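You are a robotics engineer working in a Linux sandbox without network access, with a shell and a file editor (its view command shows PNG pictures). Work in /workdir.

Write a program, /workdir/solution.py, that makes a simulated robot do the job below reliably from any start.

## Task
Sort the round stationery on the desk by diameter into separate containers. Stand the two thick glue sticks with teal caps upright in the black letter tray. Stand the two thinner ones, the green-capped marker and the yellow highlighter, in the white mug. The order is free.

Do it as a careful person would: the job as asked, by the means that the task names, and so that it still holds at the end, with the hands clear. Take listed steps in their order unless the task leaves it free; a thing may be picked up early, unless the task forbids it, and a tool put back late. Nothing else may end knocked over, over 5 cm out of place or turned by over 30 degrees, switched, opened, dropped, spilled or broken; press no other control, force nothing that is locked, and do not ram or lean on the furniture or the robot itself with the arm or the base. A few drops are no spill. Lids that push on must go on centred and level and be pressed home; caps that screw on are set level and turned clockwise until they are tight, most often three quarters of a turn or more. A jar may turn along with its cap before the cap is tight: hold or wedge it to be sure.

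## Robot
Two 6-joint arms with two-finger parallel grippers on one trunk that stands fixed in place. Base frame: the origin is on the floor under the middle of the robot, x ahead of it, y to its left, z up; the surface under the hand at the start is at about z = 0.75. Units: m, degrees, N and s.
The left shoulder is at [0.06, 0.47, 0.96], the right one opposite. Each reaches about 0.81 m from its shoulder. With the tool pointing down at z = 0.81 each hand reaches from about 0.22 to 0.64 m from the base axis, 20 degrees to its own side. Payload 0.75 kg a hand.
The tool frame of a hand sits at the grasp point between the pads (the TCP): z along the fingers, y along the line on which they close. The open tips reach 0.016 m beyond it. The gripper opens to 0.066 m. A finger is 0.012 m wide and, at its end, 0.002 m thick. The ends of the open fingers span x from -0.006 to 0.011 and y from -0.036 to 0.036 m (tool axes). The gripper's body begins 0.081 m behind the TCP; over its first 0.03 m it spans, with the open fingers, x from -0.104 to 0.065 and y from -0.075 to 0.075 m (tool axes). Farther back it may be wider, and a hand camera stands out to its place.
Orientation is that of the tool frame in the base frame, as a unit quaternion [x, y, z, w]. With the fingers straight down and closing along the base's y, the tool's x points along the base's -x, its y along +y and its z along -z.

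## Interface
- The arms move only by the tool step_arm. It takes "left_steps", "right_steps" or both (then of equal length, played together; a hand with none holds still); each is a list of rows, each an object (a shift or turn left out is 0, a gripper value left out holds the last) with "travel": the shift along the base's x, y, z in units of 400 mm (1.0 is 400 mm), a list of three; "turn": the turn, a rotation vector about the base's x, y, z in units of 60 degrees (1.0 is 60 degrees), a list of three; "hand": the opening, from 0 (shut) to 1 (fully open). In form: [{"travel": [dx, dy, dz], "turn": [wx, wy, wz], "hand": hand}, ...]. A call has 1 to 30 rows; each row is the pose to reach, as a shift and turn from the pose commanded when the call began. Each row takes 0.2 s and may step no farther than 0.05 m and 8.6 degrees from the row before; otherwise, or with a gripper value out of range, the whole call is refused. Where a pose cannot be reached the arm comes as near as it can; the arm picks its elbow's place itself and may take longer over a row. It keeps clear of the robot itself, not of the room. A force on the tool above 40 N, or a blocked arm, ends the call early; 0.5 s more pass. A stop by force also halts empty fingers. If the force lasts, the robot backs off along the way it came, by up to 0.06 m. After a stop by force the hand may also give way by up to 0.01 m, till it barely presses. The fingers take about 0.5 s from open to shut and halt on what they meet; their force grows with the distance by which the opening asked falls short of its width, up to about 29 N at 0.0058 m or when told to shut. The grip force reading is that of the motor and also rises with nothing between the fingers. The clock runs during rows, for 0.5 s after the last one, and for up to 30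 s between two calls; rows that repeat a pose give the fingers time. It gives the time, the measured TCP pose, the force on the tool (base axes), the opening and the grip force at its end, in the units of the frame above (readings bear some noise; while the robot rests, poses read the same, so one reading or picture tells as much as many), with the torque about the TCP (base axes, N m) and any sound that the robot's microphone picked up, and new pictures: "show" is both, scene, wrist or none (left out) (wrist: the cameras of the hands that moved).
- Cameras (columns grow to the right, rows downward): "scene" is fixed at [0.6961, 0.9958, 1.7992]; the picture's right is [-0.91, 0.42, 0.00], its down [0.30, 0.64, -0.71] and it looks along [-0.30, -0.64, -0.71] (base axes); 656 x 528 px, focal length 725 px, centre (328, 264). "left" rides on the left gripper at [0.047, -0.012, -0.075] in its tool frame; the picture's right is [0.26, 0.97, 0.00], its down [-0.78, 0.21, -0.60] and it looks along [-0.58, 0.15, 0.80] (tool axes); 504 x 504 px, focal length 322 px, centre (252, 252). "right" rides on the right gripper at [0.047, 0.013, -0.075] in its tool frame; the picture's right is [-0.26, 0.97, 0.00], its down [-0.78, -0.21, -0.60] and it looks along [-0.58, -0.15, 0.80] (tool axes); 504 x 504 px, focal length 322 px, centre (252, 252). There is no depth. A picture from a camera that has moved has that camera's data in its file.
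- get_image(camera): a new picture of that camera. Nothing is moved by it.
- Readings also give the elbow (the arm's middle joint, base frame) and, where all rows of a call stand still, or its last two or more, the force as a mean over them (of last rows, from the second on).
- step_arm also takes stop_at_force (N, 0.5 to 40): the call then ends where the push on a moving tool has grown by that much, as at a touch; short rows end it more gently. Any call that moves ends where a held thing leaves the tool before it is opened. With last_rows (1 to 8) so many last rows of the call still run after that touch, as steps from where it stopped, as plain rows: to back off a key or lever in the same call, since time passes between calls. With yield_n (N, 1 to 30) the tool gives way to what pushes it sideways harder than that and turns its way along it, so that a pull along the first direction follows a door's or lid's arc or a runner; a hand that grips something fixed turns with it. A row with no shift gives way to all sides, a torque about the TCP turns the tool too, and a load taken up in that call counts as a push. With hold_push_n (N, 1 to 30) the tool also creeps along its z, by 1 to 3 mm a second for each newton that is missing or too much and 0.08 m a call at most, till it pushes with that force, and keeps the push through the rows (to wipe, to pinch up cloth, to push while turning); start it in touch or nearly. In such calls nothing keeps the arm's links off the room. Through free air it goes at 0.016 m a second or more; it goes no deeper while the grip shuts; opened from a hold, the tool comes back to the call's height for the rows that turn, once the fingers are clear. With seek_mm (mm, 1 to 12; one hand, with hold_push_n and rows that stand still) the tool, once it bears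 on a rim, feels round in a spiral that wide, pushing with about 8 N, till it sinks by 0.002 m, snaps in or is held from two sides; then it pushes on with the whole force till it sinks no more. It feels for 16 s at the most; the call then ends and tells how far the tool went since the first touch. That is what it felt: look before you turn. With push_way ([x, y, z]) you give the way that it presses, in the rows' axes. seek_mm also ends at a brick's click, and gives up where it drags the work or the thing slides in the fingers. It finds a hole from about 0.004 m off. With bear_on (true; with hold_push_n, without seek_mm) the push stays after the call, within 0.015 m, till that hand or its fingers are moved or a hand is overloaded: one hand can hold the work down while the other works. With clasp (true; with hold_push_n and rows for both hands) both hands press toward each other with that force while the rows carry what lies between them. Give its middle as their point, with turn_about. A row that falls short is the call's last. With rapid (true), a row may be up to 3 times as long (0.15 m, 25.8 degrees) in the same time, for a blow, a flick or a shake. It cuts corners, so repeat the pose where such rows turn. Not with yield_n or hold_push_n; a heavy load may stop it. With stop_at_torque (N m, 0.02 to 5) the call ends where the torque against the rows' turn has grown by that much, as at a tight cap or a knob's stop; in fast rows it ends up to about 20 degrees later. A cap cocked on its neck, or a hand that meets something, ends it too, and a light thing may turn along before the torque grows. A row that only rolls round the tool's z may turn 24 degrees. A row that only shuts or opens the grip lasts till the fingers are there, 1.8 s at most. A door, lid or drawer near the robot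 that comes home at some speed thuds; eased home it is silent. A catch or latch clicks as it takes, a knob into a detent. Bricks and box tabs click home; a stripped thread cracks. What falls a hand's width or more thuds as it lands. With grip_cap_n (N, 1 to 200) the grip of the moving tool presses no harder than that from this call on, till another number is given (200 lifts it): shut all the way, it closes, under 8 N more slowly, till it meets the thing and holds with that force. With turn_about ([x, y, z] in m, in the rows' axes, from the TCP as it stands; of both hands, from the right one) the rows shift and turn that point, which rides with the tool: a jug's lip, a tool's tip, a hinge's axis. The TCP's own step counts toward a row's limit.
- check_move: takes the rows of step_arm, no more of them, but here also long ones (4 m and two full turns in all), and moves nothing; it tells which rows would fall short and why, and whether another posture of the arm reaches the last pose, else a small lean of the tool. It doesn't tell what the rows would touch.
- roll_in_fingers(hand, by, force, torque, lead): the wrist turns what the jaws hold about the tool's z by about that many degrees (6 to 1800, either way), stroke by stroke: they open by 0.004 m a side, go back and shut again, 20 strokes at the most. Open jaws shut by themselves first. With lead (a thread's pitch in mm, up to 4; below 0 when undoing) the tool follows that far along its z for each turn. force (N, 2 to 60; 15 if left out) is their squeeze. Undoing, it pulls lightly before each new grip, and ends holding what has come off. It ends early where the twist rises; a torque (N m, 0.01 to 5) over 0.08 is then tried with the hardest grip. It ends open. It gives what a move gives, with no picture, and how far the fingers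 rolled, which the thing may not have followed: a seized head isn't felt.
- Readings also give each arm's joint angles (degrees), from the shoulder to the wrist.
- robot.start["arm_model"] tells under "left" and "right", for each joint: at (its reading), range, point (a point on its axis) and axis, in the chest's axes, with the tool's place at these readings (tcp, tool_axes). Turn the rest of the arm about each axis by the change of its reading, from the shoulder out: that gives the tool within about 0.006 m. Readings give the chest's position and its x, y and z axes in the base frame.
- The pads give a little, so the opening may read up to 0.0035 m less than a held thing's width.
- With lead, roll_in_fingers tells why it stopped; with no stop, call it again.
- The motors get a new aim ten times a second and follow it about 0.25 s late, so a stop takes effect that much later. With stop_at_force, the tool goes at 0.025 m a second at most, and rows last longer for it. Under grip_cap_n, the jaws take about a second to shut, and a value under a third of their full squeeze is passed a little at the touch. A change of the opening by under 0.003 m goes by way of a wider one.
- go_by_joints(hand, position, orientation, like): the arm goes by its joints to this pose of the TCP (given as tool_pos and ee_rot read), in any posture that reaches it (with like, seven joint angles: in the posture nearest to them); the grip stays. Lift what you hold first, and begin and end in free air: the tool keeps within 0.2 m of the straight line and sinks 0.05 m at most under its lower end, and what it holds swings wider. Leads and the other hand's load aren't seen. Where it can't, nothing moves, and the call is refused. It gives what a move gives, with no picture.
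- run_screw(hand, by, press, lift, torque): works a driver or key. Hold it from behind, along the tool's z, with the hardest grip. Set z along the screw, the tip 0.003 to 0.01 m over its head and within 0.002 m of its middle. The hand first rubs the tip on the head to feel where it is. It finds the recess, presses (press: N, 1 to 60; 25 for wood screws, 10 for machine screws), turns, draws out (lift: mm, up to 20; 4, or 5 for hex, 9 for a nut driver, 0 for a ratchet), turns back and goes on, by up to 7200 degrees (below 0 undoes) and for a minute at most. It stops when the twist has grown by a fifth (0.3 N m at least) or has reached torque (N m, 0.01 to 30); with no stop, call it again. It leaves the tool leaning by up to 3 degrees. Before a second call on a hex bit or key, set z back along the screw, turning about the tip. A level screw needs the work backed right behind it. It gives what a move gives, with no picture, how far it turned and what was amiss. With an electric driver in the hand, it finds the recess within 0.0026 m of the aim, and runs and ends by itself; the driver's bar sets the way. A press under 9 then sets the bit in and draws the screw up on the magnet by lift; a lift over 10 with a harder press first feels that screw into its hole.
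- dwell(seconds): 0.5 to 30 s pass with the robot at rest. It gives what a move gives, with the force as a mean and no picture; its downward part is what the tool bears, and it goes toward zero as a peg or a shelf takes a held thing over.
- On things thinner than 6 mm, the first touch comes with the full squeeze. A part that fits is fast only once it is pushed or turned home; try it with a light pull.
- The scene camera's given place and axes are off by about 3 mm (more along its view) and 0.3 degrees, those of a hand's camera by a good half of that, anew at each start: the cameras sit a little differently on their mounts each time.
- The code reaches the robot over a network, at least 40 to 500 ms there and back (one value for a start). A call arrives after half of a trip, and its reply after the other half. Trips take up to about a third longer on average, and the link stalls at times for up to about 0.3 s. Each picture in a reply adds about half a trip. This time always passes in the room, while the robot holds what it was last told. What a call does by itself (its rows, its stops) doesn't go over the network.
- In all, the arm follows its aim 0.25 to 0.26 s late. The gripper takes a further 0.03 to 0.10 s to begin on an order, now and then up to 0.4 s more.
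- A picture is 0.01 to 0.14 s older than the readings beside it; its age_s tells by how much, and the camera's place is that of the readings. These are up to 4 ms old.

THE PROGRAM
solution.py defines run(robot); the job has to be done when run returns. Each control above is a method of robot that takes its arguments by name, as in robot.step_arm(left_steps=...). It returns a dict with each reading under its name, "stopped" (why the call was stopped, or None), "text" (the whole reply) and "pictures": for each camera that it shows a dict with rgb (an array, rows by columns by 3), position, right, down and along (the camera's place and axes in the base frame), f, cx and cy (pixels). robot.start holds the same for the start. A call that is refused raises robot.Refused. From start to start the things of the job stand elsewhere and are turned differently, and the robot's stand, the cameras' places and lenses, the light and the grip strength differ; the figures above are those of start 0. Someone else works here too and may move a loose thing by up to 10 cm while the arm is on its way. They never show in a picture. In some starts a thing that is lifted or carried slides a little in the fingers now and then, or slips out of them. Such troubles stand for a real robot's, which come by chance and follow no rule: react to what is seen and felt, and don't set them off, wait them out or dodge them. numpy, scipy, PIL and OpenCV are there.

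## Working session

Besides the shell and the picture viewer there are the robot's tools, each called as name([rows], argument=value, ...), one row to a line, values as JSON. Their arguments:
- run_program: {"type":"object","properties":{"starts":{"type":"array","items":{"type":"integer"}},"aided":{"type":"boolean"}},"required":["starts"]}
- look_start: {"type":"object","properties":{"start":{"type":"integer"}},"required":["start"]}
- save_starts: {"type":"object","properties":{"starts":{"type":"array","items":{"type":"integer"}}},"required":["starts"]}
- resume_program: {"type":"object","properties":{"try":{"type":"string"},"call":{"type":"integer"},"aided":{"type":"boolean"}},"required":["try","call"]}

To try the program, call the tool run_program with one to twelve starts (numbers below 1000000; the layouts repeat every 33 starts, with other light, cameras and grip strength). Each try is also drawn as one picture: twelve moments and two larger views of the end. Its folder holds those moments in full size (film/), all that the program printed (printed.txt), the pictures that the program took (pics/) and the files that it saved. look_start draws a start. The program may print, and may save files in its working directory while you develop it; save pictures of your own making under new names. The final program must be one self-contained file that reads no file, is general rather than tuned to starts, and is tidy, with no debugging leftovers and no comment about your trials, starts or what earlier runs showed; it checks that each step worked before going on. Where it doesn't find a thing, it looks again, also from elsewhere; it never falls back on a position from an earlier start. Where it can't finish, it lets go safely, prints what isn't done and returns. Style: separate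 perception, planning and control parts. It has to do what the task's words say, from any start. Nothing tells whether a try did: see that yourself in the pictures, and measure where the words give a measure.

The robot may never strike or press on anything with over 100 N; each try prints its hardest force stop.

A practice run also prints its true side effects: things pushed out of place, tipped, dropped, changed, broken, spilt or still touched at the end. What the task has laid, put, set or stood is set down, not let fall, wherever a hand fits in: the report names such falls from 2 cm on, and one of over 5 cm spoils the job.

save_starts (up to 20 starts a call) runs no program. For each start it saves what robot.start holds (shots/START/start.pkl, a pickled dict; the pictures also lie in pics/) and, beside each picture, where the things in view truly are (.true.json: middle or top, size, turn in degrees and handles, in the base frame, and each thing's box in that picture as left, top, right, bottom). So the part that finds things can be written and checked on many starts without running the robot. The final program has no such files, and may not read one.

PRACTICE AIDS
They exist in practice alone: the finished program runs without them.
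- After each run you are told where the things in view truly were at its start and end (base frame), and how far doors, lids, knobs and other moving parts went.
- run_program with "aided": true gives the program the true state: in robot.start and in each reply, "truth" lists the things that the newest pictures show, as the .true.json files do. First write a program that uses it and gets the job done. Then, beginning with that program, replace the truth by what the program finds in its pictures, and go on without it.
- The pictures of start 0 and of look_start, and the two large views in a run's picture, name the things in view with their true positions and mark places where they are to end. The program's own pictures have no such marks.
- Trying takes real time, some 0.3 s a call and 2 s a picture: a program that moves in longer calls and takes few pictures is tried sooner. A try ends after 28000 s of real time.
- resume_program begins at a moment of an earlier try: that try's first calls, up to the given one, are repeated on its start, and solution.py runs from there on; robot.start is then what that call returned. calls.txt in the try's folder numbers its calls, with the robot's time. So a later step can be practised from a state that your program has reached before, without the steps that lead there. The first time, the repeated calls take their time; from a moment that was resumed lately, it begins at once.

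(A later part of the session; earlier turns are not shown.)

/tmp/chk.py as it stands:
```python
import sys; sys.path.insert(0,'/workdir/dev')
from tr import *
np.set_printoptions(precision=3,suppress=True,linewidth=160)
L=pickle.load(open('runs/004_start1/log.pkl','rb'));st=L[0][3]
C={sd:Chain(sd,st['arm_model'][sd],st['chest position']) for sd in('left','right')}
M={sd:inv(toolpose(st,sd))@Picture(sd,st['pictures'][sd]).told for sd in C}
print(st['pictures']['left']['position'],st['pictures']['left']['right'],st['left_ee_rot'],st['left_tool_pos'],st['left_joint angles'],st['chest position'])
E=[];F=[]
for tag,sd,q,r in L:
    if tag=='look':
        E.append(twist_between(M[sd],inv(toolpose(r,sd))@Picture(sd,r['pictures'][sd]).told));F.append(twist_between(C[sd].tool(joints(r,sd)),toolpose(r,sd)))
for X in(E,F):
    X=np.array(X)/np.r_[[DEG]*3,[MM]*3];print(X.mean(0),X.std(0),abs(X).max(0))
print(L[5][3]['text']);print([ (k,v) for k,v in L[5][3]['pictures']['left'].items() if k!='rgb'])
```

run_program(starts=[0,4,5,6,8,9,10,11,12,13,14,15], aided=true)

```text
start 0: the program ran to its end; ended at 436 s after 129 calls; force stops 0; side effects: none; picture: runs/013_start0/film.png
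truly, at the start (base frame, m): glue stick middle [0.403, 0.006, 0.798], turned 179.0 degrees; tray top [0.374, 0.379, 0.754], turned -174.0 degrees; glue stick middle [0.366, 0.093, 0.798], turned 148.0 degrees; marker pen middle [0.257, 0.022, 0.759], turned 66.0 degrees; mug middle [0.401, -0.105, 0.797], turned -139.0 degrees; highlighter middle [0.453, -0.271, 0.758], turned -112.0 degrees; right monitor power key middle [0.549, -0.217, 0.866], slid to -0.0 (shut 0.0, open 0.002); right monitor brighter key middle [0.575, -0.218, 0.867], slid to -0.0 (shut 0.0, open 0.002); right monitor dimmer key middle [0.597, -0.219, 0.868], slid to -0.0 (shut 0.0, open 0.002); letter tray middle [0.374, 0.379, 0.782], turned -174.0 degrees
truly, at the end (base frame, m): glue stick middle [0.391, 0.388, 0.802], turned -76.0 degrees; tray top [0.374, 0.379, 0.754], turned -174.0 degrees; glue stick middle [0.352, 0.306, 0.802], turned -168.0 degrees; marker pen middle [0.395, -0.093, 0.823], turned 151.0 degrees; mug middle [0.401, -0.105, 0.797], turned -139.0 degrees; highlighter middle [0.425, -0.101, 0.815], turned -66.0 degrees; right monitor power key middle [0.549, -0.217, 0.866], slid to -0.0 (shut 0.0, open 0.002); right monitor brighter key middle [0.575, -0.218, 0.867], slid to -0.0 (shut 0.0, open 0.002); letter tray middle [0.374, 0.379, 0.782], turned -174.0 degrees; right monitor dimmer key middle [0.597, -0.219, 0.868], slid to -0.0 (shut 0.0, open 0.002)
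truly, parts that move: right monitor power key slides from 0 (shut) to 2 (open) mm: -0 at the start, -0 to -0 on the way, -0 at the end; right monitor brighter key slides from 0 (shut) to 2 (open) mm: -0 at the start, -0 to -0 on the way, -0 at the end; right monitor dimmer key slides from 0 (shut) to 2 (open) mm: -0 at the start, -0 to -0 on the way, -0 at the end; right monitor screen turns from 0 (shut) to 12 (open) degrees: 1.6 at the start, 1.6 to 1.6 on the way, 1.6 at the end; right monitor tilt joint turns from -5 (shut) to 22 (open) degrees: 0 at the start, 0 to 0 on the way, 0 at the end; right mouse left button slides from 0 (shut) to 1 (open) mm: -0 at the start, -0 to -0 on the way, -0 at the end; right mouse right button slides from 0 (shut) to 1 (open) mm: -0 at the start, -0 to -0 on the way, -0 at the end; right monitor height slide slides from 0 (shut) to 100 (open) mm: 46.7 at the start, 46.7 to 46.7 on the way, 46.7 at the end
[46] the letter tray is not where it was
[129] Done: the glue sticks stand in the letter tray and the pens in the mug.

start 4: the program ran to its end; ended at 231 s after 106 calls; force stops 0; side effects: none; picture: runs/013_start4/film.png
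truly, at the start (base frame, m): glue stick middle [0.489, 0.028, 0.798], turned 100.0 degrees; tray top [0.478, 0.289, 0.754], turned 11.0 degrees; glue stick middle [0.534, 0.017, 0.798], turned 127.0 degrees; marker pen middle [0.378, -0.018, 0.759], turned -37.0 degrees; mug middle [0.561, -0.238, 0.797], turned -51.0 degrees; highlighter middle [0.431, -0.292, 0.758], turned -87.0 degrees; letter tray middle [0.478, 0.289, 0.782], turned 11.0 degrees; right monitor power key middle [0.649, -0.217, 0.866], slid to -0.0 (shut 0.0, open 0.002); right monitor brighter key middle [0.675, -0.218, 0.867], slid to -0.0 (shut 0.0, open 0.002); right monitor dimmer key middle [0.697, -0.219, 0.868], slid to -0.0 (shut 0.0, open 0.002)
truly, at the end (base frame, m): glue stick middle [0.521, 0.226, 0.802], turned 145.0 degrees; tray top [0.478, 0.289, 0.754], turned 11.0 degrees; glue stick middle [0.476, 0.289, 0.802], turned -158.0 degrees; marker pen middle [0.528, -0.227, 0.824], turned 163.0 degrees; mug middle [0.561, -0.238, 0.797], turned -51.0 degrees; highlighter middle [0.557, -0.233, 0.815], turned -75.0 degrees
truly, parts that move: right monitor power key slides from 0 (shut) to 2 (open) mm: -0 at the start, -0 to -0 on the way, -0 at the end; right monitor brighter key slides from 0 (shut) to 2 (open) mm: -0 at the start, -0 to -0 on the way, -0 at the end; right monitor dimmer key slides from 0 (shut) to 2 (open) mm: -0 at the start, -0 to -0 on the way, -0 at the end; right monitor screen turns from 0 (shut) to 12 (open) degrees: 1.6 at the start, 1.6 to 1.6 on the way, 1.6 at the end; right monitor tilt joint turns from -5 (shut) to 22 (open) degrees: 0 at the start, 0 to 0 on the way, 0 at the end; right mouse right button slides from 0 (shut) to 1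 (open) mm: -0 at the start, -0 to -0 on the way, -0 at the end; right mouse left button slides from 0 (shut) to 1 (open) mm: -0 at the start, -0 to -0 on the way, -0 at the end; right monitor height slide slides from 0 (shut) to 100 (open) mm: 46.7 at the start, 46.7 to 46.7 on the way, 46.7 at the end
[57] the highlighter is not where it was
[106] Done: the glue sticks stand in the letter tray and the pens in the mug.

start 5: the program ran to its end; ended at 297 s after 126 calls; force stops 0; side effects: none; picture: runs/013_start5/film.png
truly, at the start (base frame, m): glue stick middle [0.322, 0.08, 0.798], turned -44.0 degrees; tray top [0.436, 0.368, 0.754], turned -80.0 degrees; glue stick middle [0.527, 0.004, 0.798], turned -132.0 degrees; marker pen middle [0.335, -0.159, 0.759], turned 122.0 degrees; mug middle [0.48, -0.235, 0.797], turned -100.0 degrees; highlighter middle [0.346, -0.372, 0.758], turned 52.0 degrees; right monitor power key middle [0.599, -0.217, 0.866], slid to -0.0 (shut 0.0, open 0.002); right monitor brighter key middle [0.625, -0.218, 0.867], slid to -0.0 (shut 0.0, open 0.002); right monitor dimmer key middle [0.647, -0.219, 0.868], slid to -0.0 (shut 0.0, open 0.002)
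truly, at the end (base frame, m): glue stick middle [0.438, 0.367, 0.802], turned 6.0 degrees; tray top [0.436, 0.368, 0.754], turned -80.0 degrees; glue stick middle [0.371, 0.326, 0.802], turned -58.0 degrees; marker pen middle [0.498, -0.23, 0.823], turned -75.0 degrees; mug middle [0.48, -0.235, 0.797], turned -100.0 degrees; highlighter middle [0.476, -0.202, 0.817], turned 80.0 degrees; right monitor power key middle [0.599, -0.217, 0.866], slid to -0.0 (shut 0.0, open 0.002)
truly, parts that move: right monitor power key slides from 0 (shut) to 2 (open) mm: -0 at the start, -0 to -0 on the way, -0 at the end; right monitor brighter key slides from 0 (shut) to 2 (open) mm: -0 at the start, -0 to -0 on the way, -0 at the end; right monitor dimmer key slides from 0 (shut) to 2 (open) mm: -0 at the start, -0 to -0 on the way, -0 at the end; right monitor screen turns from 0 (shut) to 12 (open) degrees: 1.6 at the start, 1.6 to 1.6 on the way, 1.6 at the end; right mouse right button slides from 0 (shut) to 1 (open) mm: -0 at the start, -0 to -0 on the way, -0 at the end; right mouse left button slides from 0 (shut) to 1 (open) mm: -0 at the start, -0 to -0 on the way, -0 at the end
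[42] SLID -0.1deg [0.6 0.  2. ]
[69] the right arm was stopped in row 9 (right hand): the held thing left the tool; the commanded pose is now the m
[69] the highlighter slipped out of the hand
[126] Done: the glue sticks stand in the letter tray and the pens in the mug.

start 6: the program ran to its end; ended at 239 s after 103 calls; force stops 0; side effects: none; picture: runs/013_start6/film.png
truly, at the start (base frame, m): glue stick middle [0.3, 0.232, 0.798], turned -145.0 degrees; tray top [0.419, 0.505, 0.754], turned 1.0 degrees; glue stick middle [0.541, 0.215, 0.798], turned -88.0 degrees; marker pen middle [0.374, 0.092, 0.759], turned -6.0 degrees; mug middle [0.455, -0.059, 0.797], turned 164.0 degrees; highlighter middle [0.423, -0.23, 0.758], turned -19.0 degrees; right monitor power key middle [0.599, -0.167, 0.866], slid to -0.0 (shut 0.0, open 0.002); right monitor brighter key middle [0.625, -0.168, 0.867], slid to -0.0 (shut 0.0, open 0.002); right monitor dimmer key middle [0.647, -0.169, 0.868], slid to -0.0 (shut 0.0, open 0.002); letter tray middle [0.419, 0.505, 0.782], turned 1.0 degrees
truly, at the end (base frame, m): glue stick middle [0.42, 0.507, 0.802], turned -69.0 degrees; tray top [0.419, 0.505, 0.754], turned 1.0 degrees; glue stick middle [0.45, 0.437, 0.802], turned -73.0 degrees; marker pen middle [0.455, -0.046, 0.825], turned 101.0 degrees; mug middle [0.455, -0.059, 0.797], turned 164.0 degrees; highlighter middle [0.485, -0.06, 0.815], turned 59.0 degrees
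truly, parts that move: right monitor power key slides from 0 (shut) to 2 (open) mm: -0 at the start, -0 to -0 on the way, -0 at the end; right monitor brighter key slides from 0 (shut) to 2 (open) mm: -0 at the start, -0 to -0 on the way, -0 at the end; right monitor dimmer key slides from 0 (shut) to 2 (open) mm: -0 at the start, -0 to -0 on the way, -0 at the end; folder cover turns from 0 (shut) to 180 (open) degrees: 180 at the start, 180 to 180 on the way, 180 at the end; right monitor tilt joint turns from -5 (shut) to 22 (open) degrees: 0 at the start, 0 to 0 on the way, 0 at the end; right monitor screen turns from 0 (shut) to 12 (open) degrees: 1.6 at the start, 1.6 to 1.6 on the way, 1.6 at the end; right monitor height slide slides from 0 (shut) to 100 (open) mm: 46.7 at the start, 46.7 to 46.7 on the way, 46.7 at the end; right mouse left button slides from 0 (shut) to 1 (open) mm: -0 at the start, -0 to -0 on the way, -0 at the end
[103] Done: the glue sticks stand in the letter tray and the pens in the mug.

start 8: the program ran to its end; ended at 273 s after 119 calls; force stops 0; side effects: none; picture: runs/013_start8/film.png
truly, at the start (base frame, m): glue stick middle [0.523, 0.143, 0.798], turned 101.0 degrees; tray top [0.48, 0.414, 0.754], turned -104.0 degrees; glue stick middle [0.447, 0.166, 0.798], turned -124.0 degrees; marker pen middle [0.416, -0.147, 0.759], turned 82.0 degrees; mug middle [0.59, -0.098, 0.797], turned 92.0 degrees; highlighter middle [0.439, -0.32, 0.758], turned -131.0 degrees; letter tray middle [0.48, 0.414, 0.782], turned -104.0 degrees; right monitor power key middle [0.649, -0.167, 0.866], slid to -0.0 (shut 0.0, open 0.002); right monitor brighter key middle [0.675, -0.168, 0.867], slid to -0.0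 (shut 0.0, open 0.002); right monitor dimmer key middle [0.697, -0.169, 0.868], slid to -0.0 (shut 0.0, open 0.002)
truly, at the end (base frame, m): glue stick middle [0.48, 0.411, 0.802], turned 159.0 degrees; tray top [0.48, 0.414, 0.754], turned -104.0 degrees; glue stick middle [0.556, 0.423, 0.802], turned -109.0 degrees; marker pen middle [0.603, -0.127, 0.822], turned 5.0 degrees; mug middle [0.59, -0.098, 0.797], turned 92.0 degrees; highlighter middle [0.605, -0.107, 0.817], turned 1.0 degrees
truly, parts that move: right monitor power key slides from 0 (shut) to 2 (open) mm: -0 at the start, -0 to -0 on the way, -0 at the end; right monitor brighter key slides from 0 (shut) to 2 (open) mm: -0 at the start, -0 to -0 on the way, -0 at the end; right monitor dimmer key slides from 0 (shut) to 2 (open) mm: -0 at the start, -0 to -0 on the way, -0 at the end; folder cover turns from 0 (shut) to 180 (open) degrees: 180 at the start, 180 to 180 on the way, 180 at the end; right monitor screen turns from 0 (shut) to 12 (open) degrees: 1.6 at the start, 1.6 to 1.6 on the way, 1.6 at the end; right mouse right button slides from 0 (shut) to 1 (open) mm: -0 at the start, -0 to -0 on the way, -0 at the end; right monitor tilt joint turns from -5 (shut) to 22 (open) degrees: 0 at the start, 0 to 0 on the way, 0 at the end; right monitor height slide slides from 0 (shut) to 100 (open) mm: 46.7 at the start, 46.7 to 46.7 on the way, 46.7 at the end
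[119] Done: the glue sticks stand in the letter tray and the pens in the mug.

start 9: the program ran to its end; ended at 278 s after 106 calls; force stops 0; side effects: none; picture: runs/013_start9/film.png
truly, at the start (base frame, m): glue stick middle [0.412, -0.06, 0.798], turned 82.0 degrees; tray top [0.44, 0.186, 0.754], turned -94.0 degrees; glue stick middle [0.474, -0.071, 0.798], turned -98.0 degrees; marker pen middle [0.328, -0.079, 0.759], turned 134.0 degrees; mug middle [0.466, -0.221, 0.797], turned 163.0 degrees; highlighter middle [0.429, -0.455, 0.758], turned 10.0 degrees; letter tray middle [0.44, 0.186, 0.782], turned -94.0 degrees; right monitor power key middle [0.599, -0.267, 0.866], slid to -0.0 (shut 0.0, open 0.002)
truly, at the end (base frame, m): glue stick middle [0.373, 0.16, 0.802], turned 141.0 degrees; tray top [0.44, 0.186, 0.754], turned -94.0 degrees; glue stick middle [0.445, 0.185, 0.802], turned -61.0 degrees; marker pen middle [0.495, -0.217, 0.822], turned -4.0 degrees; mug middle [0.466, -0.221, 0.797], turned 163.0 degrees; highlighter middle [0.495, -0.233, 0.816], turned -4.0 degrees; right monitor power key middle [0.599, -0.267, 0.866], slid to -0.0 (shut 0.0, open 0.002)
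truly, parts that move: right monitor power key slides from 0 (shut) to 2 (open) mm: -0 at the start, -0 to -0 on the way, -0 at the end; right monitor brighter key slides from 0 (shut) to 2 (open) mm: -0 at the start, -0 to -0 on the way, -0 at the end; right monitor dimmer key slides from 0 (shut) to 2 (open) mm: -0 at the start, -0 to -0 on the way, -0 at the end; right monitor screen turns from 0 (shut) to 12 (open) degrees: 1.6 at the start, 1.6 to 1.6 on the way, 1.6 at the end; right mouse left button slides from 0 (shut) to 1 (open) mm: -0 at the start, -0 to -0 on the way, -0 at the end; right mouse right button slides from 0 (shut) to 1 (open) mm: -0 at the start, -0 to -0 on the way, -0 at the end
[17] SLID -1.0deg [1.5 0.  0.6]
[96] SLID 0.1deg [0.4 0.  4.3]
[106] Done: the glue sticks stand in the letter tray and the pens in the mug.

start 10: the program ran to its end; ended at 225 s after 101 calls; force stops 0; side effects: none; picture: runs/013_start10/film.png
truly, at the start (base frame, m): glue stick middle [0.509, 0.022, 0.798], turned 91.0 degrees; tray top [0.483, 0.306, 0.754], turned 90.0 degrees; glue stick middle [0.578, -0.012, 0.798], turned -59.0 degrees; marker pen middle [0.408, -0.192, 0.759], turned -152.0 degrees; mug middle [0.549, -0.127, 0.797], turned -179.0 degrees; highlighter middle [0.487, -0.379, 0.758], turned 166.0 degrees; letter tray middle [0.483, 0.306, 0.782], turned 90.0 degrees; right monitor power key middle [0.649, -0.267, 0.866], slid to -0.0 (shut 0.0, open 0.002); right monitor brighter key middle [0.675, -0.268, 0.867], slid to -0.0 (shut 0.0, open 0.002); right monitor dimmer key middle [0.697, -0.269, 0.868], slid to -0.0 (shut 0.0, open 0.002)
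truly, at the end (base frame, m): glue stick middle [0.556, 0.274, 0.802], turned 165.0 degrees; tray top [0.483, 0.306, 0.754], turned 90.0 degrees; glue stick middle [0.486, 0.309, 0.802], turned -29.0 degrees; marker pen middle [0.567, -0.146, 0.823], turned -118.0 degrees; mug middle [0.549, -0.127, 0.797], turned -179.0 degrees; highlighter middle [0.568, -0.11, 0.817], turned 54.0 degrees
truly, parts that move: right monitor power key slides from 0 (shut) to 2 (open) mm: -0 at the start, -0 to -0 on the way, -0 at the end; right monitor brighter key slides from 0 (shut) to 2 (open) mm: -0 at the start, -0 to -0 on the way, -0 at the end; right monitor dimmer key slides from 0 (shut) to 2 (open) mm: -0 at the start, -0 to -0 on the way, -0 at the end; right monitor screen turns from 0 (shut) to 12 (open) degrees: 1.6 at the start, 1.6 to 1.6 on the way, 1.6 at the end; right mouse right button slides from 0 (shut) to 1 (open) mm: -0 at the start, -0 to -0 on the way, -0 at the end
[101] Done: the glue sticks stand in the letter tray and the pens in the mug.

start 11: the program ran to its end; ended at 245 s after 108 calls; force stops 0; side effects: none; picture: runs/013_start11/film.png
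truly, at the start (base frame, m): glue stick middle [0.392, 0.095, 0.798], turned 132.0 degrees; tray top [0.464, 0.385, 0.754], turned 3.0 degrees; glue stick middle [0.495, 0.041, 0.798], turned 178.0 degrees; marker pen middle [0.342, -0.104, 0.759], turned 170.0 degrees; mug middle [0.532, -0.073, 0.797], turned 123.0 degrees; highlighter middle [0.378, -0.237, 0.758], turned 4.0 degrees; right monitor power key middle [0.599, -0.167, 0.866], slid to -0.0 (shut 0.0, open 0.002); letter tray middle [0.464, 0.385, 0.782], turned 3.0 degrees
truly, at the end (base frame, m): glue stick middle [0.498, 0.314, 0.802], turned -169.0 degrees; tray top [0.464, 0.385, 0.754], turned 3.0 degrees; glue stick middle [0.463, 0.385, 0.802], turned 147.0 degrees; marker pen middle [0.524, -0.08, 0.823], turned -179.0 degrees; mug middle [0.532, -0.073, 0.797], turned 123.0 degrees; highlighter middle [0.556, -0.086, 0.815], turned 35.0 degrees
truly, parts that move: right monitor power key slides from 0 (shut) to 2 (open) mm: -0 at the start, -0 to -0 on the way, -0 at the end; right monitor screen turns from 0 (shut) to 12 (open) degrees: 1.6 at the start, 1.6 to 1.6 on the way, 1.6 at the end; right monitor brighter key slides from 0 (shut) to 2 (open) mm: -0 at the start, -0 to -0 on the way, -0 at the end; right monitor dimmer key slides from 0 (shut) to 2 (open) mm: -0 at the start, -0 to -0 on the way, -0 at the end; right monitor tilt joint turns from -5 (shut) to 22 (open) degrees: 0 at the start, 0 to 0 on the way, 0 at the end; right monitor height slide slides from 0 (shut) to 100 (open) mm: 46.7 at the start, 46.7 to 46.7 on the way, 46.7 at the end; right mouse left button slides from 0 (shut) to 1 (open) mm: -0 at the start, -0 to -0 on the way, -0 at the end; right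 mouse right button slides from 0 (shut) to 1 (open) mm: -0 at the start, -0 to -0 on the way, -0 at the end
[55] the highlighter is not where it was
[108] Done: the glue sticks stand in the letter tray and the pens in the mug.

start 12: the program ran to its end; ended at 231 s after 106 calls; force stops 0; side effects: none; picture: runs/013_start12/film.png
truly, at the start (base frame, m): glue stick middle [0.377, 0.022, 0.798], turned -17.0 degrees; tray top [0.498, 0.449, 0.755], turned -87.0 degrees; glue stick middle [0.489, 0.007, 0.798], turned 98.0 degrees; marker pen middle [0.434, -0.067, 0.759], turned -90.0 degrees; mug middle [0.586, -0.094, 0.797], turned -115.0 degrees; highlighter middle [0.508, -0.258, 0.758], turned -141.0 degrees; right monitor power key middle [0.649, -0.217, 0.866], slid to -0.0 (shut 0.0, open 0.002)
truly, at the end (base frame, m): glue stick middle [0.504, 0.451, 0.803], turned 58.0 degrees; tray top [0.498, 0.449, 0.755], turned -87.0 degrees; glue stick middle [0.432, 0.416, 0.803], turned 157.0 degrees; marker pen middle [0.586, -0.061, 0.823], turned 63.0 degrees; mug middle [0.586, -0.094, 0.797], turned -115.0 degrees; highlighter middle [0.602, -0.07, 0.815], turned 72.0 degrees
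truly, parts that move: right monitor power key slides from 0 (shut) to 2 (open) mm: -0 at the start, -0 to -0 on the way, -0 at the end; right monitor brighter key slides from 0 (shut) to 2 (open) mm: -0 at the start, -0 to -0 on the way, -0 at the end; right monitor dimmer key slides from 0 (shut) to 2 (open) mm: -0 at the start, -0 to -0 on the way, -0 at the end; folder cover turns from 0 (shut) to 180 (open) degrees: 180 at the start, 180 to 180 on the way, 180 at the end; right monitor tilt joint turns from -5 (shut) to 22 (open) degrees: 0 at the start, 0 to 0 on the way, 0 at the end; right monitor screen turns from 0 (shut) to 12 (open) degrees: 1.6 at the start, 1.6 to 1.6 on the way, 1.6 at the end; right mouse right button slides from 0 (shut) to 1 (open) mm: -0 at the start, -0 to -0 on the way, -0 at the end; right mouse left button slides from 0 (shut) to 1 (open) mm: -0 at the start, -0 to -0 on the way, -0 at the end
[89] SLID 7.8deg [6.  0.  8.5]
[106] Done: the glue sticks stand in the letter tray and the pens in the mug.

start 13: the program ran to its end; ended at 279 s after 101 calls; force stops 0; side effects: none; picture: runs/013_start13/film.png
truly, at the start (base frame, m): glue stick middle [0.404, 0.106, 0.798], turned -47.0 degrees; tray top [0.509, 0.351, 0.755], turned -13.0 degrees; glue stick middle [0.568, 0.075, 0.798], turned 132.0 degrees; marker pen middle [0.366, -0.085, 0.759], turned -105.0 degrees; mug middle [0.553, -0.131, 0.797], turned 120.0 degrees; highlighter middle [0.454, -0.405, 0.758], turned -34.0 degrees; right monitor power key middle [0.649, -0.217, 0.866], slid to -0.0 (shut 0.0, open 0.002); right monitor brighter key middle [0.675, -0.218, 0.867], slid to -0.0 (shut 0.0, open 0.002); letter tray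 middle [0.509, 0.351, 0.783], turned -13.0 degrees; right monitor dimmer key middle [0.697, -0.219, 0.868], slid to -0.0 (shut 0.0, open 0.002)
truly, at the end (base frame, m): glue stick middle [0.511, 0.348, 0.803], turned -32.0 degrees; tray top [0.509, 0.351, 0.755], turned -13.0 degrees; glue stick middle [0.495, 0.424, 0.803], turned 102.0 degrees; marker pen middle [0.544, -0.137, 0.823], turned -176.0 degrees; mug middle [0.553, -0.131, 0.797], turned 120.0 degrees; highlighter middle [0.572, -0.142, 0.815], turned 45.0 degrees
truly, parts that move: right monitor power key slides from 0 (shut) to 2 (open) mm: -0 at the start, -0 to -0 on the way, -0 at the end; right monitor brighter key slides from 0 (shut) to 2 (open) mm: -0 at the start, -0 to -0 on the way, -0 at the end; right monitor dimmer key slides from 0 (shut) to 2 (open) mm: -0 at the start, -0 to -0 on the way, -0 at the end; right monitor screen turns from 0 (shut) to 12 (open) degrees: 1.6 at the start, 1.6 to 1.6 on the way, 1.6 at the end; stapler arm turns from 0 (shut) to 9 (open) degrees: -0 at the start, -0 to -0 on the way, -0 at the end; right monitor tilt joint turns from -5 (shut) to 22 (open) degrees: 0 at the start, 0 to 0 on the way, 0 at the end; right mouse left button slides from 0 (shut) to 1 (open) mm: -0 at the start, -0 to -0 on the way, -0 at the end; right mouse right button slides from 0 (shut) to 1 (open) mm: -0 at the start, -0 to -0 on the way, -0 at the end
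[68] SLID -2.4deg [ 2.4  0.  -0.4]
[101] Done: the glue sticks stand in the letter tray and the pens in the mug.

start 14: the program ran to its end; ended at 331 s after 142 calls; force stops 0; side effects: none; picture: runs/013_start14/film.png
truly, at the start (base frame, m): glue stick middle [0.352, 0.018, 0.798], turned 143.0 degrees; tray top [0.471, 0.275, 0.754], turned 100.0 degrees; glue stick middle [0.613, 0.062, 0.798], turned -37.0 degrees; marker pen middle [0.374, -0.2, 0.759], turned -57.0 degrees; mug middle [0.526, -0.093, 0.797], turned -4.0 degrees; highlighter middle [0.466, -0.211, 0.758], turned 116.0 degrees; letter tray middle [0.471, 0.275, 0.782], turned 100.0 degrees; right monitor power key middle [0.649, -0.267, 0.866], slid to -0.0 (shut 0.0, open 0.002); right monitor brighter key middle [0.675, -0.268, 0.867], slid to -0.0 (shut 0.0, open 0.002)
truly, at the end (base frame, m): glue stick middle [0.474, 0.276, 0.802], turned 143.0 degrees; tray top [0.471, 0.275, 0.754], turned 100.0 degrees; glue stick middle [0.537, 0.317, 0.802], turned -98.0 degrees; marker pen middle [0.491, -0.084, 0.823], turned -175.0 degrees; mug middle [0.526, -0.093, 0.797], turned -4.0 degrees; highlighter middle [0.521, -0.089, 0.815], turned -140.0 degrees
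truly, parts that move: right monitor power key slides from 0 (shut) to 2 (open) mm: -0 at the start, -0 to -0 on the way, -0 at the end; right monitor brighter key slides from 0 (shut) to 2 (open) mm: -0 at the start, -0 to -0 on the way, -0 at the end; right monitor screen turns from 0 (shut) to 12 (open) degrees: 1.6 at the start, 1.6 to 1.6 on the way, 1.6 at the end; right monitor dimmer key slides from 0 (shut) to 2 (open) mm: -0 at the start, -0 to -0 on the way, -0 at the end
[23] the monitor is not to be seen
[142] Done: the glue sticks stand in the letter tray and the pens in the mug.

start 15: the program ran to its end; ended at 269 s after 106 calls; force stops 0; side effects: none; picture: runs/013_start15/film.png
truly, at the start (base frame, m): glue stick middle [0.316, -0.005, 0.798], turned 98.0 degrees; tray top [0.423, 0.343, 0.754], turned -76.0 degrees; glue stick middle [0.503, 0.014, 0.798], turned -32.0 degrees; marker pen middle [0.336, -0.111, 0.759], turned 30.0 degrees; mug middle [0.532, -0.111, 0.797], turned -119.0 degrees; highlighter middle [0.444, -0.367, 0.758], turned -92.0 degrees; letter tray middle [0.423, 0.343, 0.782], turned -76.0 degrees; right monitor power key middle [0.599, -0.267, 0.866], slid to -0.0 (shut 0.0, open 0.002)
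truly, at the end (base frame, m): glue stick middle [0.428, 0.343, 0.802], turned 143.0 degrees; tray top [0.423, 0.343, 0.754], turned -76.0 degrees; glue stick middle [0.35, 0.358, 0.802], turned -31.0 degrees; marker pen middle [0.553, -0.083, 0.822], turned -1.0 degrees; mug middle [0.532, -0.111, 0.797], turned -119.0 degrees; highlighter middle [0.555, -0.105, 0.816], turned 7.0 degrees; right monitor power key middle [0.599, -0.267, 0.866], slid to -0.0 (shut 0.0, open 0.002); letter tray middle [0.423, 0.343, 0.782], turned -76.0 degrees
truly, parts that move: right monitor power key slides from 0 (shut) to 2 (open) mm: -0 at the start, -0 to -0 on the way, -0 at the end; right monitor brighter key slides from 0 (shut) to 2 (open) mm: -0 at the start, -0 to -0 on the way, -0 at the end; right monitor dimmer key slides from 0 (shut) to 2 (open) mm: -0 at the start, -0 to -0 on the way, -0 at the end; right monitor screen turns from 0 (shut) to 12 (open) degrees: 1.6 at the start, 1.6 to 1.6 on the way, 1.6 at the end; stapler arm turns from 0 (shut) to 9 (open) degrees: -0 at the start, -0 to -0 on the way, -0 at the end
[106] Done: the glue sticks stand in the letter tray and the pens in the mug.
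```

```bash
cd /workdir; ls; wc -l src/*; cat mk.sh; python3 dev/chk.py 013
```

```text
__pycache__
dev
mk.sh
old
pics
runs
shots
solution.py
src
start0
   20 src/0_head.py
  152 src/1_geometry.py
  185 src/2_shapes.py
  331 src/3_pictures.py
  364 src/4_world.py
  327 src/5_planning.py
  117 src/6_control.py
  229 src/7_job.py
 1725 total
cd /workdir; cat src/*.py > solution.py; [ "$1" = final ] || cat dev/hook.py >> solution.py; python3 -m py_compile solution.py && wc -l solution.py
013_start0 views 6 [38](let ok) [42]let:14,4,-2S [59](let ok)
013_start4 views 0 
013_start5 views 1 
013_start6 views 1 
013_start8 views 4 [18]fir@6,3,0L [27](fir ok) [36]mar:- [54](mar ok) [105]mar:4,12,2S^161 [114](mar ok) [117]mar:4,13,2S^160
013_start9 views 1 
013_start10 views 0 [76]hig:-4,-8,2S^29 [101](hig ok)
013_start11 views 0 
013_start12 views 0 [102]mar:3,-8,1L^25
013_start13 views 0 [74]hig:-2,-15,-7S^27 [101](hig ok)
013_start14 views 10 [41](mon ok)
013_start15 views 1 
```

```bash
cd /workdir; cat src/0_head.py src/1_geometry.py src/2_shapes.py
```

```text
"""Sorts round stationery: the glue sticks into the letter tray, the two pens into the mug."""

from dataclasses import dataclass

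import cv2
import numpy as np
from numpy.linalg import inv, norm
from scipy.sparse.csgraph import dijkstra
from scipy.spatial.transform import Rotation

DESK = 0.75
UP = np.array([0.0, 0.0, 1.0])
DEG = np.pi / 180
MM = 0.001
FULL_OPENING = 0.066
SIDES = "left", "right"


def other(side):
    return SIDES[side == "left"]


# ---------------------------------------------------------------- geometry

def turn(axis, angle):
    """Rotation matrices about the x (0), y (1) or z (2) axis."""
    angle = np.asarray(angle, float)
    i, j = ((1, 2), (2, 0), (0, 1))[axis]
    R = np.zeros(angle.shape + (3, 3))
    R[..., axis, axis] = 1
    R[..., i, i] = R[..., j, j] = np.cos(angle)
    R[..., j, i] = np.sin(angle)
    R[..., i, j] = -np.sin(angle)
    return R


def pose(R=np.eye(3), p=(0, 0, 0)):
    R, p = np.asarray(R, float), np.asarray(p, float)
    T = np.zeros(np.broadcast_shapes(R.shape[:-2], p.shape[:-1]) + (4, 4))
    T[..., :3, :3], T[..., :3, 3], T[..., 3, 3] = R, p, 1
    return T


def shifted(T, by):
    return pose(T[..., :3, :3], T[..., :3, 3] + by)


def twisted(T, twist):
    """T turned about its own origin by twist[:3] and shifted by twist[3:]."""
    return pose(Rotation.from_rotvec(twist[:3]).as_matrix() @ T[:3, :3], T[:3, 3] + twist[3:])


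def twist_between(A, B):
    return np.r_[Rotation.from_matrix(B[:3, :3] @ A[:3, :3].T).as_rotvec(), B[:3, 3] - A[:3, 3]]


def carry(T, points):
    return points @ np.swapaxes(T[..., :3, :3], -1, -2) + T[..., None, :3, 3]


def unit(v):
    return v / np.maximum(norm(v, axis=-1, keepdims=True), 1e-12)


def heading(angle):
    angle = np.asarray(angle, float)
    return np.stack([np.cos(angle), np.sin(angle), np.zeros_like(angle)], -1)


def lying(yaw):
    """Orientation whose z axis is level and points along yaw."""
    return turn(2, yaw) @ turn(1, np.pi / 2)


def box_distance(points, low, high):
    out = np.maximum(np.asarray(low) - points, points - np.asarray(high))
    return norm(np.maximum(out, 0), axis=-1) + np.minimum(out.max(-1), 0)


def tube_distance(points, inner, outer, low, high):
    radial = np.hypot(points[..., 0], points[..., 1])
    return box_distance(np.stack([radial, points[..., 2]], -1), (inner, low), (outer, high))


class Chain:
    """Kinematics of one arm, and its outline as a set of balls."""

    LIMITS = np.radians([[-175, 175], [-104, 70], [2, 178], [-175, 175], [-105, 126], [-175, 175]])
    UPPER_ARM = np.array([0.05955, 0, 0.3])
    FOREARM, HAND = 0.3, 0.2
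    # In mm, tool axes: a finger's (x values, y beyond the pad, z, radius), the body's (x, y, z, radius).
    FINGER = [((0, 5), 1.5, 13.5, 2.5), ((-4, 6), 5, 0, 5.5), ((-9, 8), 9, -15, 8),
              ((-13, 10), 13, -32, 11), ((-19, 0, 19), 15, -52, 12), ((-9, 9), 15, -68, 13)]
    BODY = [(k * (18 - abs(y) / 7), y, -90, 16) for y in (-61, -42, -22, 22, 42, 61) for k in (1, -1)] + [
        (-5, 0, -118, 38), (-80, 11, -112, 28), (-80, -11, -112, 28), (-52, 0, -122, 18),
        (53, 13, -81, 16), (32, 10, -86, 12), (0, 0, -160, 36), (0, 0, -200, 40)]

    def __init__(self, side, model, chest):
        self.side = side
        self.sign = 1 if side == "right" else -1
        self.shoulder = np.add(chest, model["point"][1])

    def frames(self, q):
        """Poses of the six joints' frames, and of the tool."""
        q = np.asarray(q, float)
        R, p, out = np.eye(3), self.shoulder, []
        reach = {1: self.UPPER_ARM, 2: (0, 0, self.FOREARM), 5: (0, 0, self.HAND)}
        for j, axis in enumerate((2, 1, 1, 2, 1, 2)):
            R = R @ turn(axis, q[..., j] * (self.sign if axis == 2 else 1))
            out.append(pose(R, p))
            p = p + R @ reach.get(j, (0, 0, 0))
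        return out + [pose(R, p)]

    def tool(self, q):
        return self.frames(q)[-1]

    def jacobian(self, q):
        """The tool's twist for a unit turn of each joint (6 x 6)."""
        *joints, tool = self.frames(q)
        axes = [F[:3, k] * (self.sign if k == 2 else 1) for F, k in zip(joints, (2, 1, 1, 2, 1, 2))]
        return np.array([np.r_[a, np.cross(a, tool[:3, 3] - F[:3, 3])] for a, F in zip(axes, joints)]).T

    def gravity(self, q):
        """Torque (N m) that each joint needs to bear the arm's weight."""
        frames = self.frames(q)
        masses = [(1, 0.79, self.UPPER_ARM / 2), (2, 0.73, (0, 0, 0.21)), (5, 0.72, (-0.012, 0, 0.1))]
        torque = np.zeros(6)
        for link, mass, middle in masses:
            at = carry(frames[link], np.array([middle], float))[0]
            for j, k in enumerate((2, 1, 1, 2, 1, 2)[:link + 1]):
                axis = frames[j][:3, k] * (self.sign if k == 2 else 1)
                torque[j] += 9.81 * mass * np.cross(axis, at - frames[j][:3, 3])[2]
        return torque

    def postures(self, T, margin=0.08):
        """Both wrist solutions for the tool poses T, and which of them the arm can take."""
        R = T[..., :3, :3]
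        wrist = T[..., :3, 3] - self.HAND * R[..., 2] - self.shoulder
        waist = np.arctan2(wrist[..., 1], wrist[..., 0])
        out, upper = np.hypot(wrist[..., 0], wrist[..., 1]), norm(self.UPPER_ARM)
        offset = np.arctan2(self.UPPER_ARM[0], self.UPPER_ARM[2])
        cosine = (out ** 2 + wrist[..., 2] ** 2 - upper ** 2 - self.FOREARM ** 2) / (2 * upper * self.FOREARM)
        bend = np.arccos(np.clip(cosine, -1, 1))
        lean = np.arctan2(out, wrist[..., 2]) - np.arctan2(
            self.FOREARM * np.sin(bend), upper + self.FOREARM * np.cos(bend))
        M = np.swapaxes(turn(2, waist) @ turn(1, lean + bend), -1, -2) @ R
        q = np.stack([np.stack([
            self.sign * waist, lean - offset, bend + offset,
            self.sign * np.arctan2(f * M[..., 1, 2], f * M[..., 0, 2]),
            f * np.arccos(np.clip(M[..., 2, 2], -1, 1)),
            self.sign * np.arctan2(f * M[..., 2, 1], -f * M[..., 2, 0])], -1) for f in (1, -1)], -2)
        inside = (q > self.LIMITS[:, 0] + margin) & (q < self.LIMITS[:, 1] - margin)
        return q, inside.all(-1) & (abs(cosine) < 1 - margin)[..., None]

    def hand_balls(self, opening):
        """Middles (tool frame) and radii of the balls that cover the hand; the fingers come first."""
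        fingers = [(x, k * (opening * 500 + y), z, r) for xs, y, z, r in self.FINGER for x in xs for k in (1, -1)]
        body = [(x, y * self.sign, z, r) for x, y, z, r in self.BODY]
        balls = np.array(fingers + body) / 1000
        return balls[:, :3], balls[:, 3]

    def link_balls(self, q):
        """Middles and radii of the balls that cover the forearm and the upper arm."""
        frames = self.frames(q)
        elbow, wrist = frames[2][..., None, :3, 3], frames[4][..., None, :3, 3]
        part = np.linspace(0, 1, 7)[1:, None]
        middles = np.concatenate([wrist + part * (elbow - wrist), elbow + part[:4] * (self.shoulder - elbow)], -2)
        return middles, np.full(10, 0.038)

    def balls(self, q, opening):
        (hand, hand_radii), (links, link_radii) = self.hand_balls(opening), self.link_balls(q)
        return np.concatenate([carry(self.tool(q), hand), links], -2), np.r_[hand_radii, link_radii]


# ---------------------------------------------------------------- perception: the things' shapes
#
# Each shape gives its distance field (for occlusion and for planning) and its outline as seen from an eye.
# An outline is one row per mark: place (3), tangent (3), outward direction (3), bulge, ridge width.
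# A mark of width 0 is a step down in the shape's colour channel, one of width EITHER a step up or down,
# any other is a ridge of that width.
# Each shape also tells: the channel in which it shows and its contrast there, how far its true outline may lie
# from the model's (slack), what share of its marks show in a clear view (clean), whether it is round about its z,
# and how far above its origin a camera should aim (focus).

EITHER = -1.0


def marks(place, tangent, outward, bulge=0.0, width=0.0):
    rows = np.zeros((len(place), 11))
    rows[:, :3], rows[:, 3:6], rows[:, 6:9], rows[:, 9], rows[:, 10] = place, tangent, outward, bulge, width
    return rows


def line_marks(a, b, outward, spacing, width=0.0):
    a, b = np.asarray(a, float), np.asarray(b, float)
    count = max(int(norm(b - a) / spacing), 2)
    return marks(a + ((np.arange(count) + 0.5) / count)[:, None] * (b - a), unit(b - a), outward, 0, width)


def ring_marks(radius, z, angles, outward=None, bulge=0.0, width=0.0):
    radial = heading(angles)
    return marks(radius * radial + z * UP, np.cross(UP, radial), radial if outward is None else outward, bulge, width)


def box_outline(low, high, eye, spacing, inset=0.0):
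    """The edges of a box that part a face turned toward the eye from one turned away."""
    corners, rows = np.array([low, high], float), []
    for k in range(3):
        i, j = (k + 1) % 3, (k + 2) % 3
        for a, b in ((0, 0), (0, 1), (1, 0), (1, 1)):
            if ((eye[i] > corners[a, i]) == bool(a)) != ((eye[j] > corners[b, j]) == bool(b)):
                ends, outward = corners.copy(), np.zeros(3)
                ends[:, i], ends[:, j] = corners[a, i], corners[b, j]
                ends[:, k] += inset, -inset
                outward[[i, j]] = 2 * a - 1, 2 * b - 1
                if ends[1, k] > ends[0, k]:
                    rows.append(line_marks(ends[0], ends[1], outward, spacing))
    return np.vstack(rows) if rows else np.zeros((0, 11))


@dataclass
class Rod:
    """A pen or glue stick: origin in its middle, z toward its cap."""
    length: float
    radius: float
    channel: str
    contrast: float
    bands: tuple            # coloured stretches from the foot: (from, to, radius)
    rounding: float         # of the cap's edge
    stripes: tuple = ()     # thin coloured rings that show only from near by: (at, width)
    slack, clean, is_round, focus = 0.4 * MM, 0.86, True, 0.02

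    def distance(self, points):
        return tube_distance(points, -1, self.radius, -self.length / 2, self.length / 2)

    def outline(self, eye):
        facing, off_axis, rows = np.arctan2(eye[1], eye[0]), np.hypot(eye[0], eye[1]), []
        spread = np.arccos(min(self.radius / max(off_axis, 1e-9), 1))
        near = facing + np.linspace(-0.7, 0.7, 7) * spread
        far = facing + np.pi + np.linspace(-0.7, 0.7, 7) * (np.pi - spread)
        for start, end, radius in self.bands:
            low, high = start - self.length / 2, end - self.length / 2
            top = end >= self.length
            for side in heading([facing - spread, facing + spread]):
                rows.append(line_marks(radius * side + (low + MM) * UP,
                                       radius * side + (high - MM - top * self.rounding) * UP, side, 4 * MM))
            for z, way, is_end, bulge in ((low, -1, start <= 0, 0), (high, 1, top, top * self.rounding)):
                face_seen = is_end and (eye[2] - z) * way > 0
                rows.append(ring_marks(radius - bulge, z - bulge, far if face_seen else near,
                                       None if face_seen else way * UP, bulge))
        if off_axis > 4.5 * (eye @ eye):
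            rows += [ring_marks(self.radius, at - self.length / 2, near, UP, 0, width) for at, width in self.stripes]
        return np.vstack(rows)

    def rests(self):
        """The ways it can rest on a level surface."""
        standing = [pose(p=self.length / 2 * UP)] if self.stripes else []
        return standing + [pose(lying(yaw), self.radius * UP) for yaw in np.arange(0, 360, 10) * DEG]

    def balls(self):
        """Middles and radii of balls that fill it from end to end."""
        z = np.linspace(-1, 1, 12) * (self.length / 2 - self.radius)
        return z[:, None] * UP, np.full(12, self.radius)


class Mug:
    """Origin in the middle of its foot. The handle may be at any of the yaws that pictures have not ruled out."""
    channel, contrast, slack, clean, is_round, focus = "light", 0.06, 0.4 * MM, 0.75, True, 0.09
    radius, inner, height, floor = 0.0395, 0.035, 0.0955, 0.010
    YAWS = np.arange(0, 360, 5) * DEG
    HANDLE = np.array([(47, 81), (52, 82), (57, 81), (61, 79), (65, 76), (68, 71), (71, 65), (72, 58), (72, 52),
                       (71, 46), (69, 40), (66, 35), (62, 30), (58, 25), (54, 22), (50, 19), (46, 17)]) * MM

    def __init__(self):
        self.weigh_handle(np.zeros(len(self.YAWS)))

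    def weigh_handle(self, evidence):
        self.evidence = evidence
        possible = self.YAWS[evidence > evidence.max() - 8]
        self.to_handle = np.arccos(np.cos(self.YAWS[:, None] - possible).max(1))

    def distance(self, points):
        radial, yaw = np.hypot(points[..., 0], points[..., 1]), np.arctan2(points[..., 1], points[..., 0])
        aside = np.interp(yaw, self.YAWS, self.to_handle, period=2 * np.pi)
        beside = np.stack([radial * np.cos(aside), radial * np.sin(aside), points[..., 2]], -1)
        return np.min([tube_distance(points, self.inner, self.radius, 0, self.height),
                       tube_distance(points, -1, self.radius, 0, self.floor),
                       box_distance(beside, (0.05, 0, 0.025), (0.068, 0, 0.077)) - 0.010], 0)

    def outline(self, eye):
        return ring_marks(0.038, 0.0952, np.arange(0, 360, 7.5) * DEG, width=0.0035)

    def rests(self):
        return [pose()]

    def leans(self, rod):
        """Poses of a rod that stands in the mug and leans on its rim."""
        poses = []
        for yaw in np.arange(0, 360, 15) * DEG:
            for foot in np.array([-1, -0.3, 0.4]) * (self.inner - rod.radius):
                lean = np.arctan2(self.inner - rod.radius - foot, self.height - self.floor)
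                R = turn(2, yaw) @ turn(1, lean)
                middle = foot * heading(yaw) + (self.floor + rod.radius * np.sin(lean)) * UP + R[:, 2] * rod.length / 2
                poses += [pose(R, middle), pose(R @ turn(1, np.pi), middle)]
        return poses


class Tray:
    """Origin under the middle of its floor; the long sides run along y, and the front at -y is open."""
    channel, contrast, slack, clean, is_round, focus = "dark", 0.4, 4 * MM, 0.75, False, 0.03
    half, height, floor, gap = np.array([0.1245, 0.1695]), 0.065, 0.004, 0.095

    def distance(self, points):
        rim = box_distance(points[..., :2], -self.half, self.half)
        return box_distance(np.stack([rim, points[..., 2]], -1), (-0.004, 0), (0.003, self.height))

    def outline(self, eye):
        rows = []
        for outward in heading(np.array([0, 90, 180, 270]) * DEG):
            along, top = np.cross(UP, outward), (self.height - MM) * UP
            out, aside = abs(outward[:2]) @ self.half, (abs(along[:2]) @ self.half - 0.01) * along
            rim, foot, is_near = (out + 0.0015) * outward, (out - 0.002) * outward, eye @ outward > out
            if outward[1] > -0.5:
                edges = [(rim + top - aside, rim + top + aside, is_near)]
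            else:
                edges = [(foot + k * self.gap * along + 0.012 * UP, rim + k * self.gap * along + top, True) for k in (1, -1)]
                edges += [(rim + k * self.gap * along + top, rim + k * aside + top, True) for k in (1, -1)]
                edges += [] if is_near else [(foot - self.gap * along + 0.005 * UP, foot + self.gap * along + 0.005 * UP, True)]
            edges += [(foot - aside, foot + aside, False)] if is_near else []
            rows += [line_marks(a, b, outward + UP * (not is_near), 0.01, EITHER * either) for a, b, either in edges]
        return np.vstack(rows)

    def rests(self):
        return [pose(turn(2, yaw)) for yaw in np.arange(0, 360, 6) * DEG]


class Monitor:
    """Origin on the desk under the screen's near edge; x runs along the screen, y is the way it faces."""
    channel, contrast, slack, clean, is_round, focus = "dark", 0.4, 4 * MM, 0.6, False, 0.15
    panel = (0.003, -0.015, 0.109), (0.53, -0.002, 0.403)
    behind = [((0.10, -0.10, 0), (0.42, 0, 0.40)), ((0.13, -0.15, 0), (0.42, 0.11, 0.04)),
              ((0.13, -0.42, 0), (0.75, -0.10, 0.55))]

    def distance(self, points):
        return np.min([box_distance(points, *box) for box in [self.panel] + self.behind], 0)

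    def outline(self, eye):
        rows = box_outline(*self.panel, eye, 0.01, 0.004)
        return rows[rows[:, 0] < 0.2]

    def rests(self):
        return [pose(turn(2, yaw)) for yaw in np.arange(-12, 13, 4) * DEG]


GLUE_STICK = Rod(0.097, 0.012, "teal", 0.15, ((0.0598, 0.097, 0.0117),), 0.0022, ((0.018, 0.003),))
MARKER = Rod(0.135, 0.009, "green", 0.12, ((0.0, 0.0071, 0.0079), (0.0885, 0.135, 0.0083)), 0.0033)
HIGHLIGHTER = Rod(0.122, 0.0083, "yellow", 0.25, ((0.0086, 0.0769, 0.0076), (0.0804, 0.122, 0.0081)), 0.003)
```

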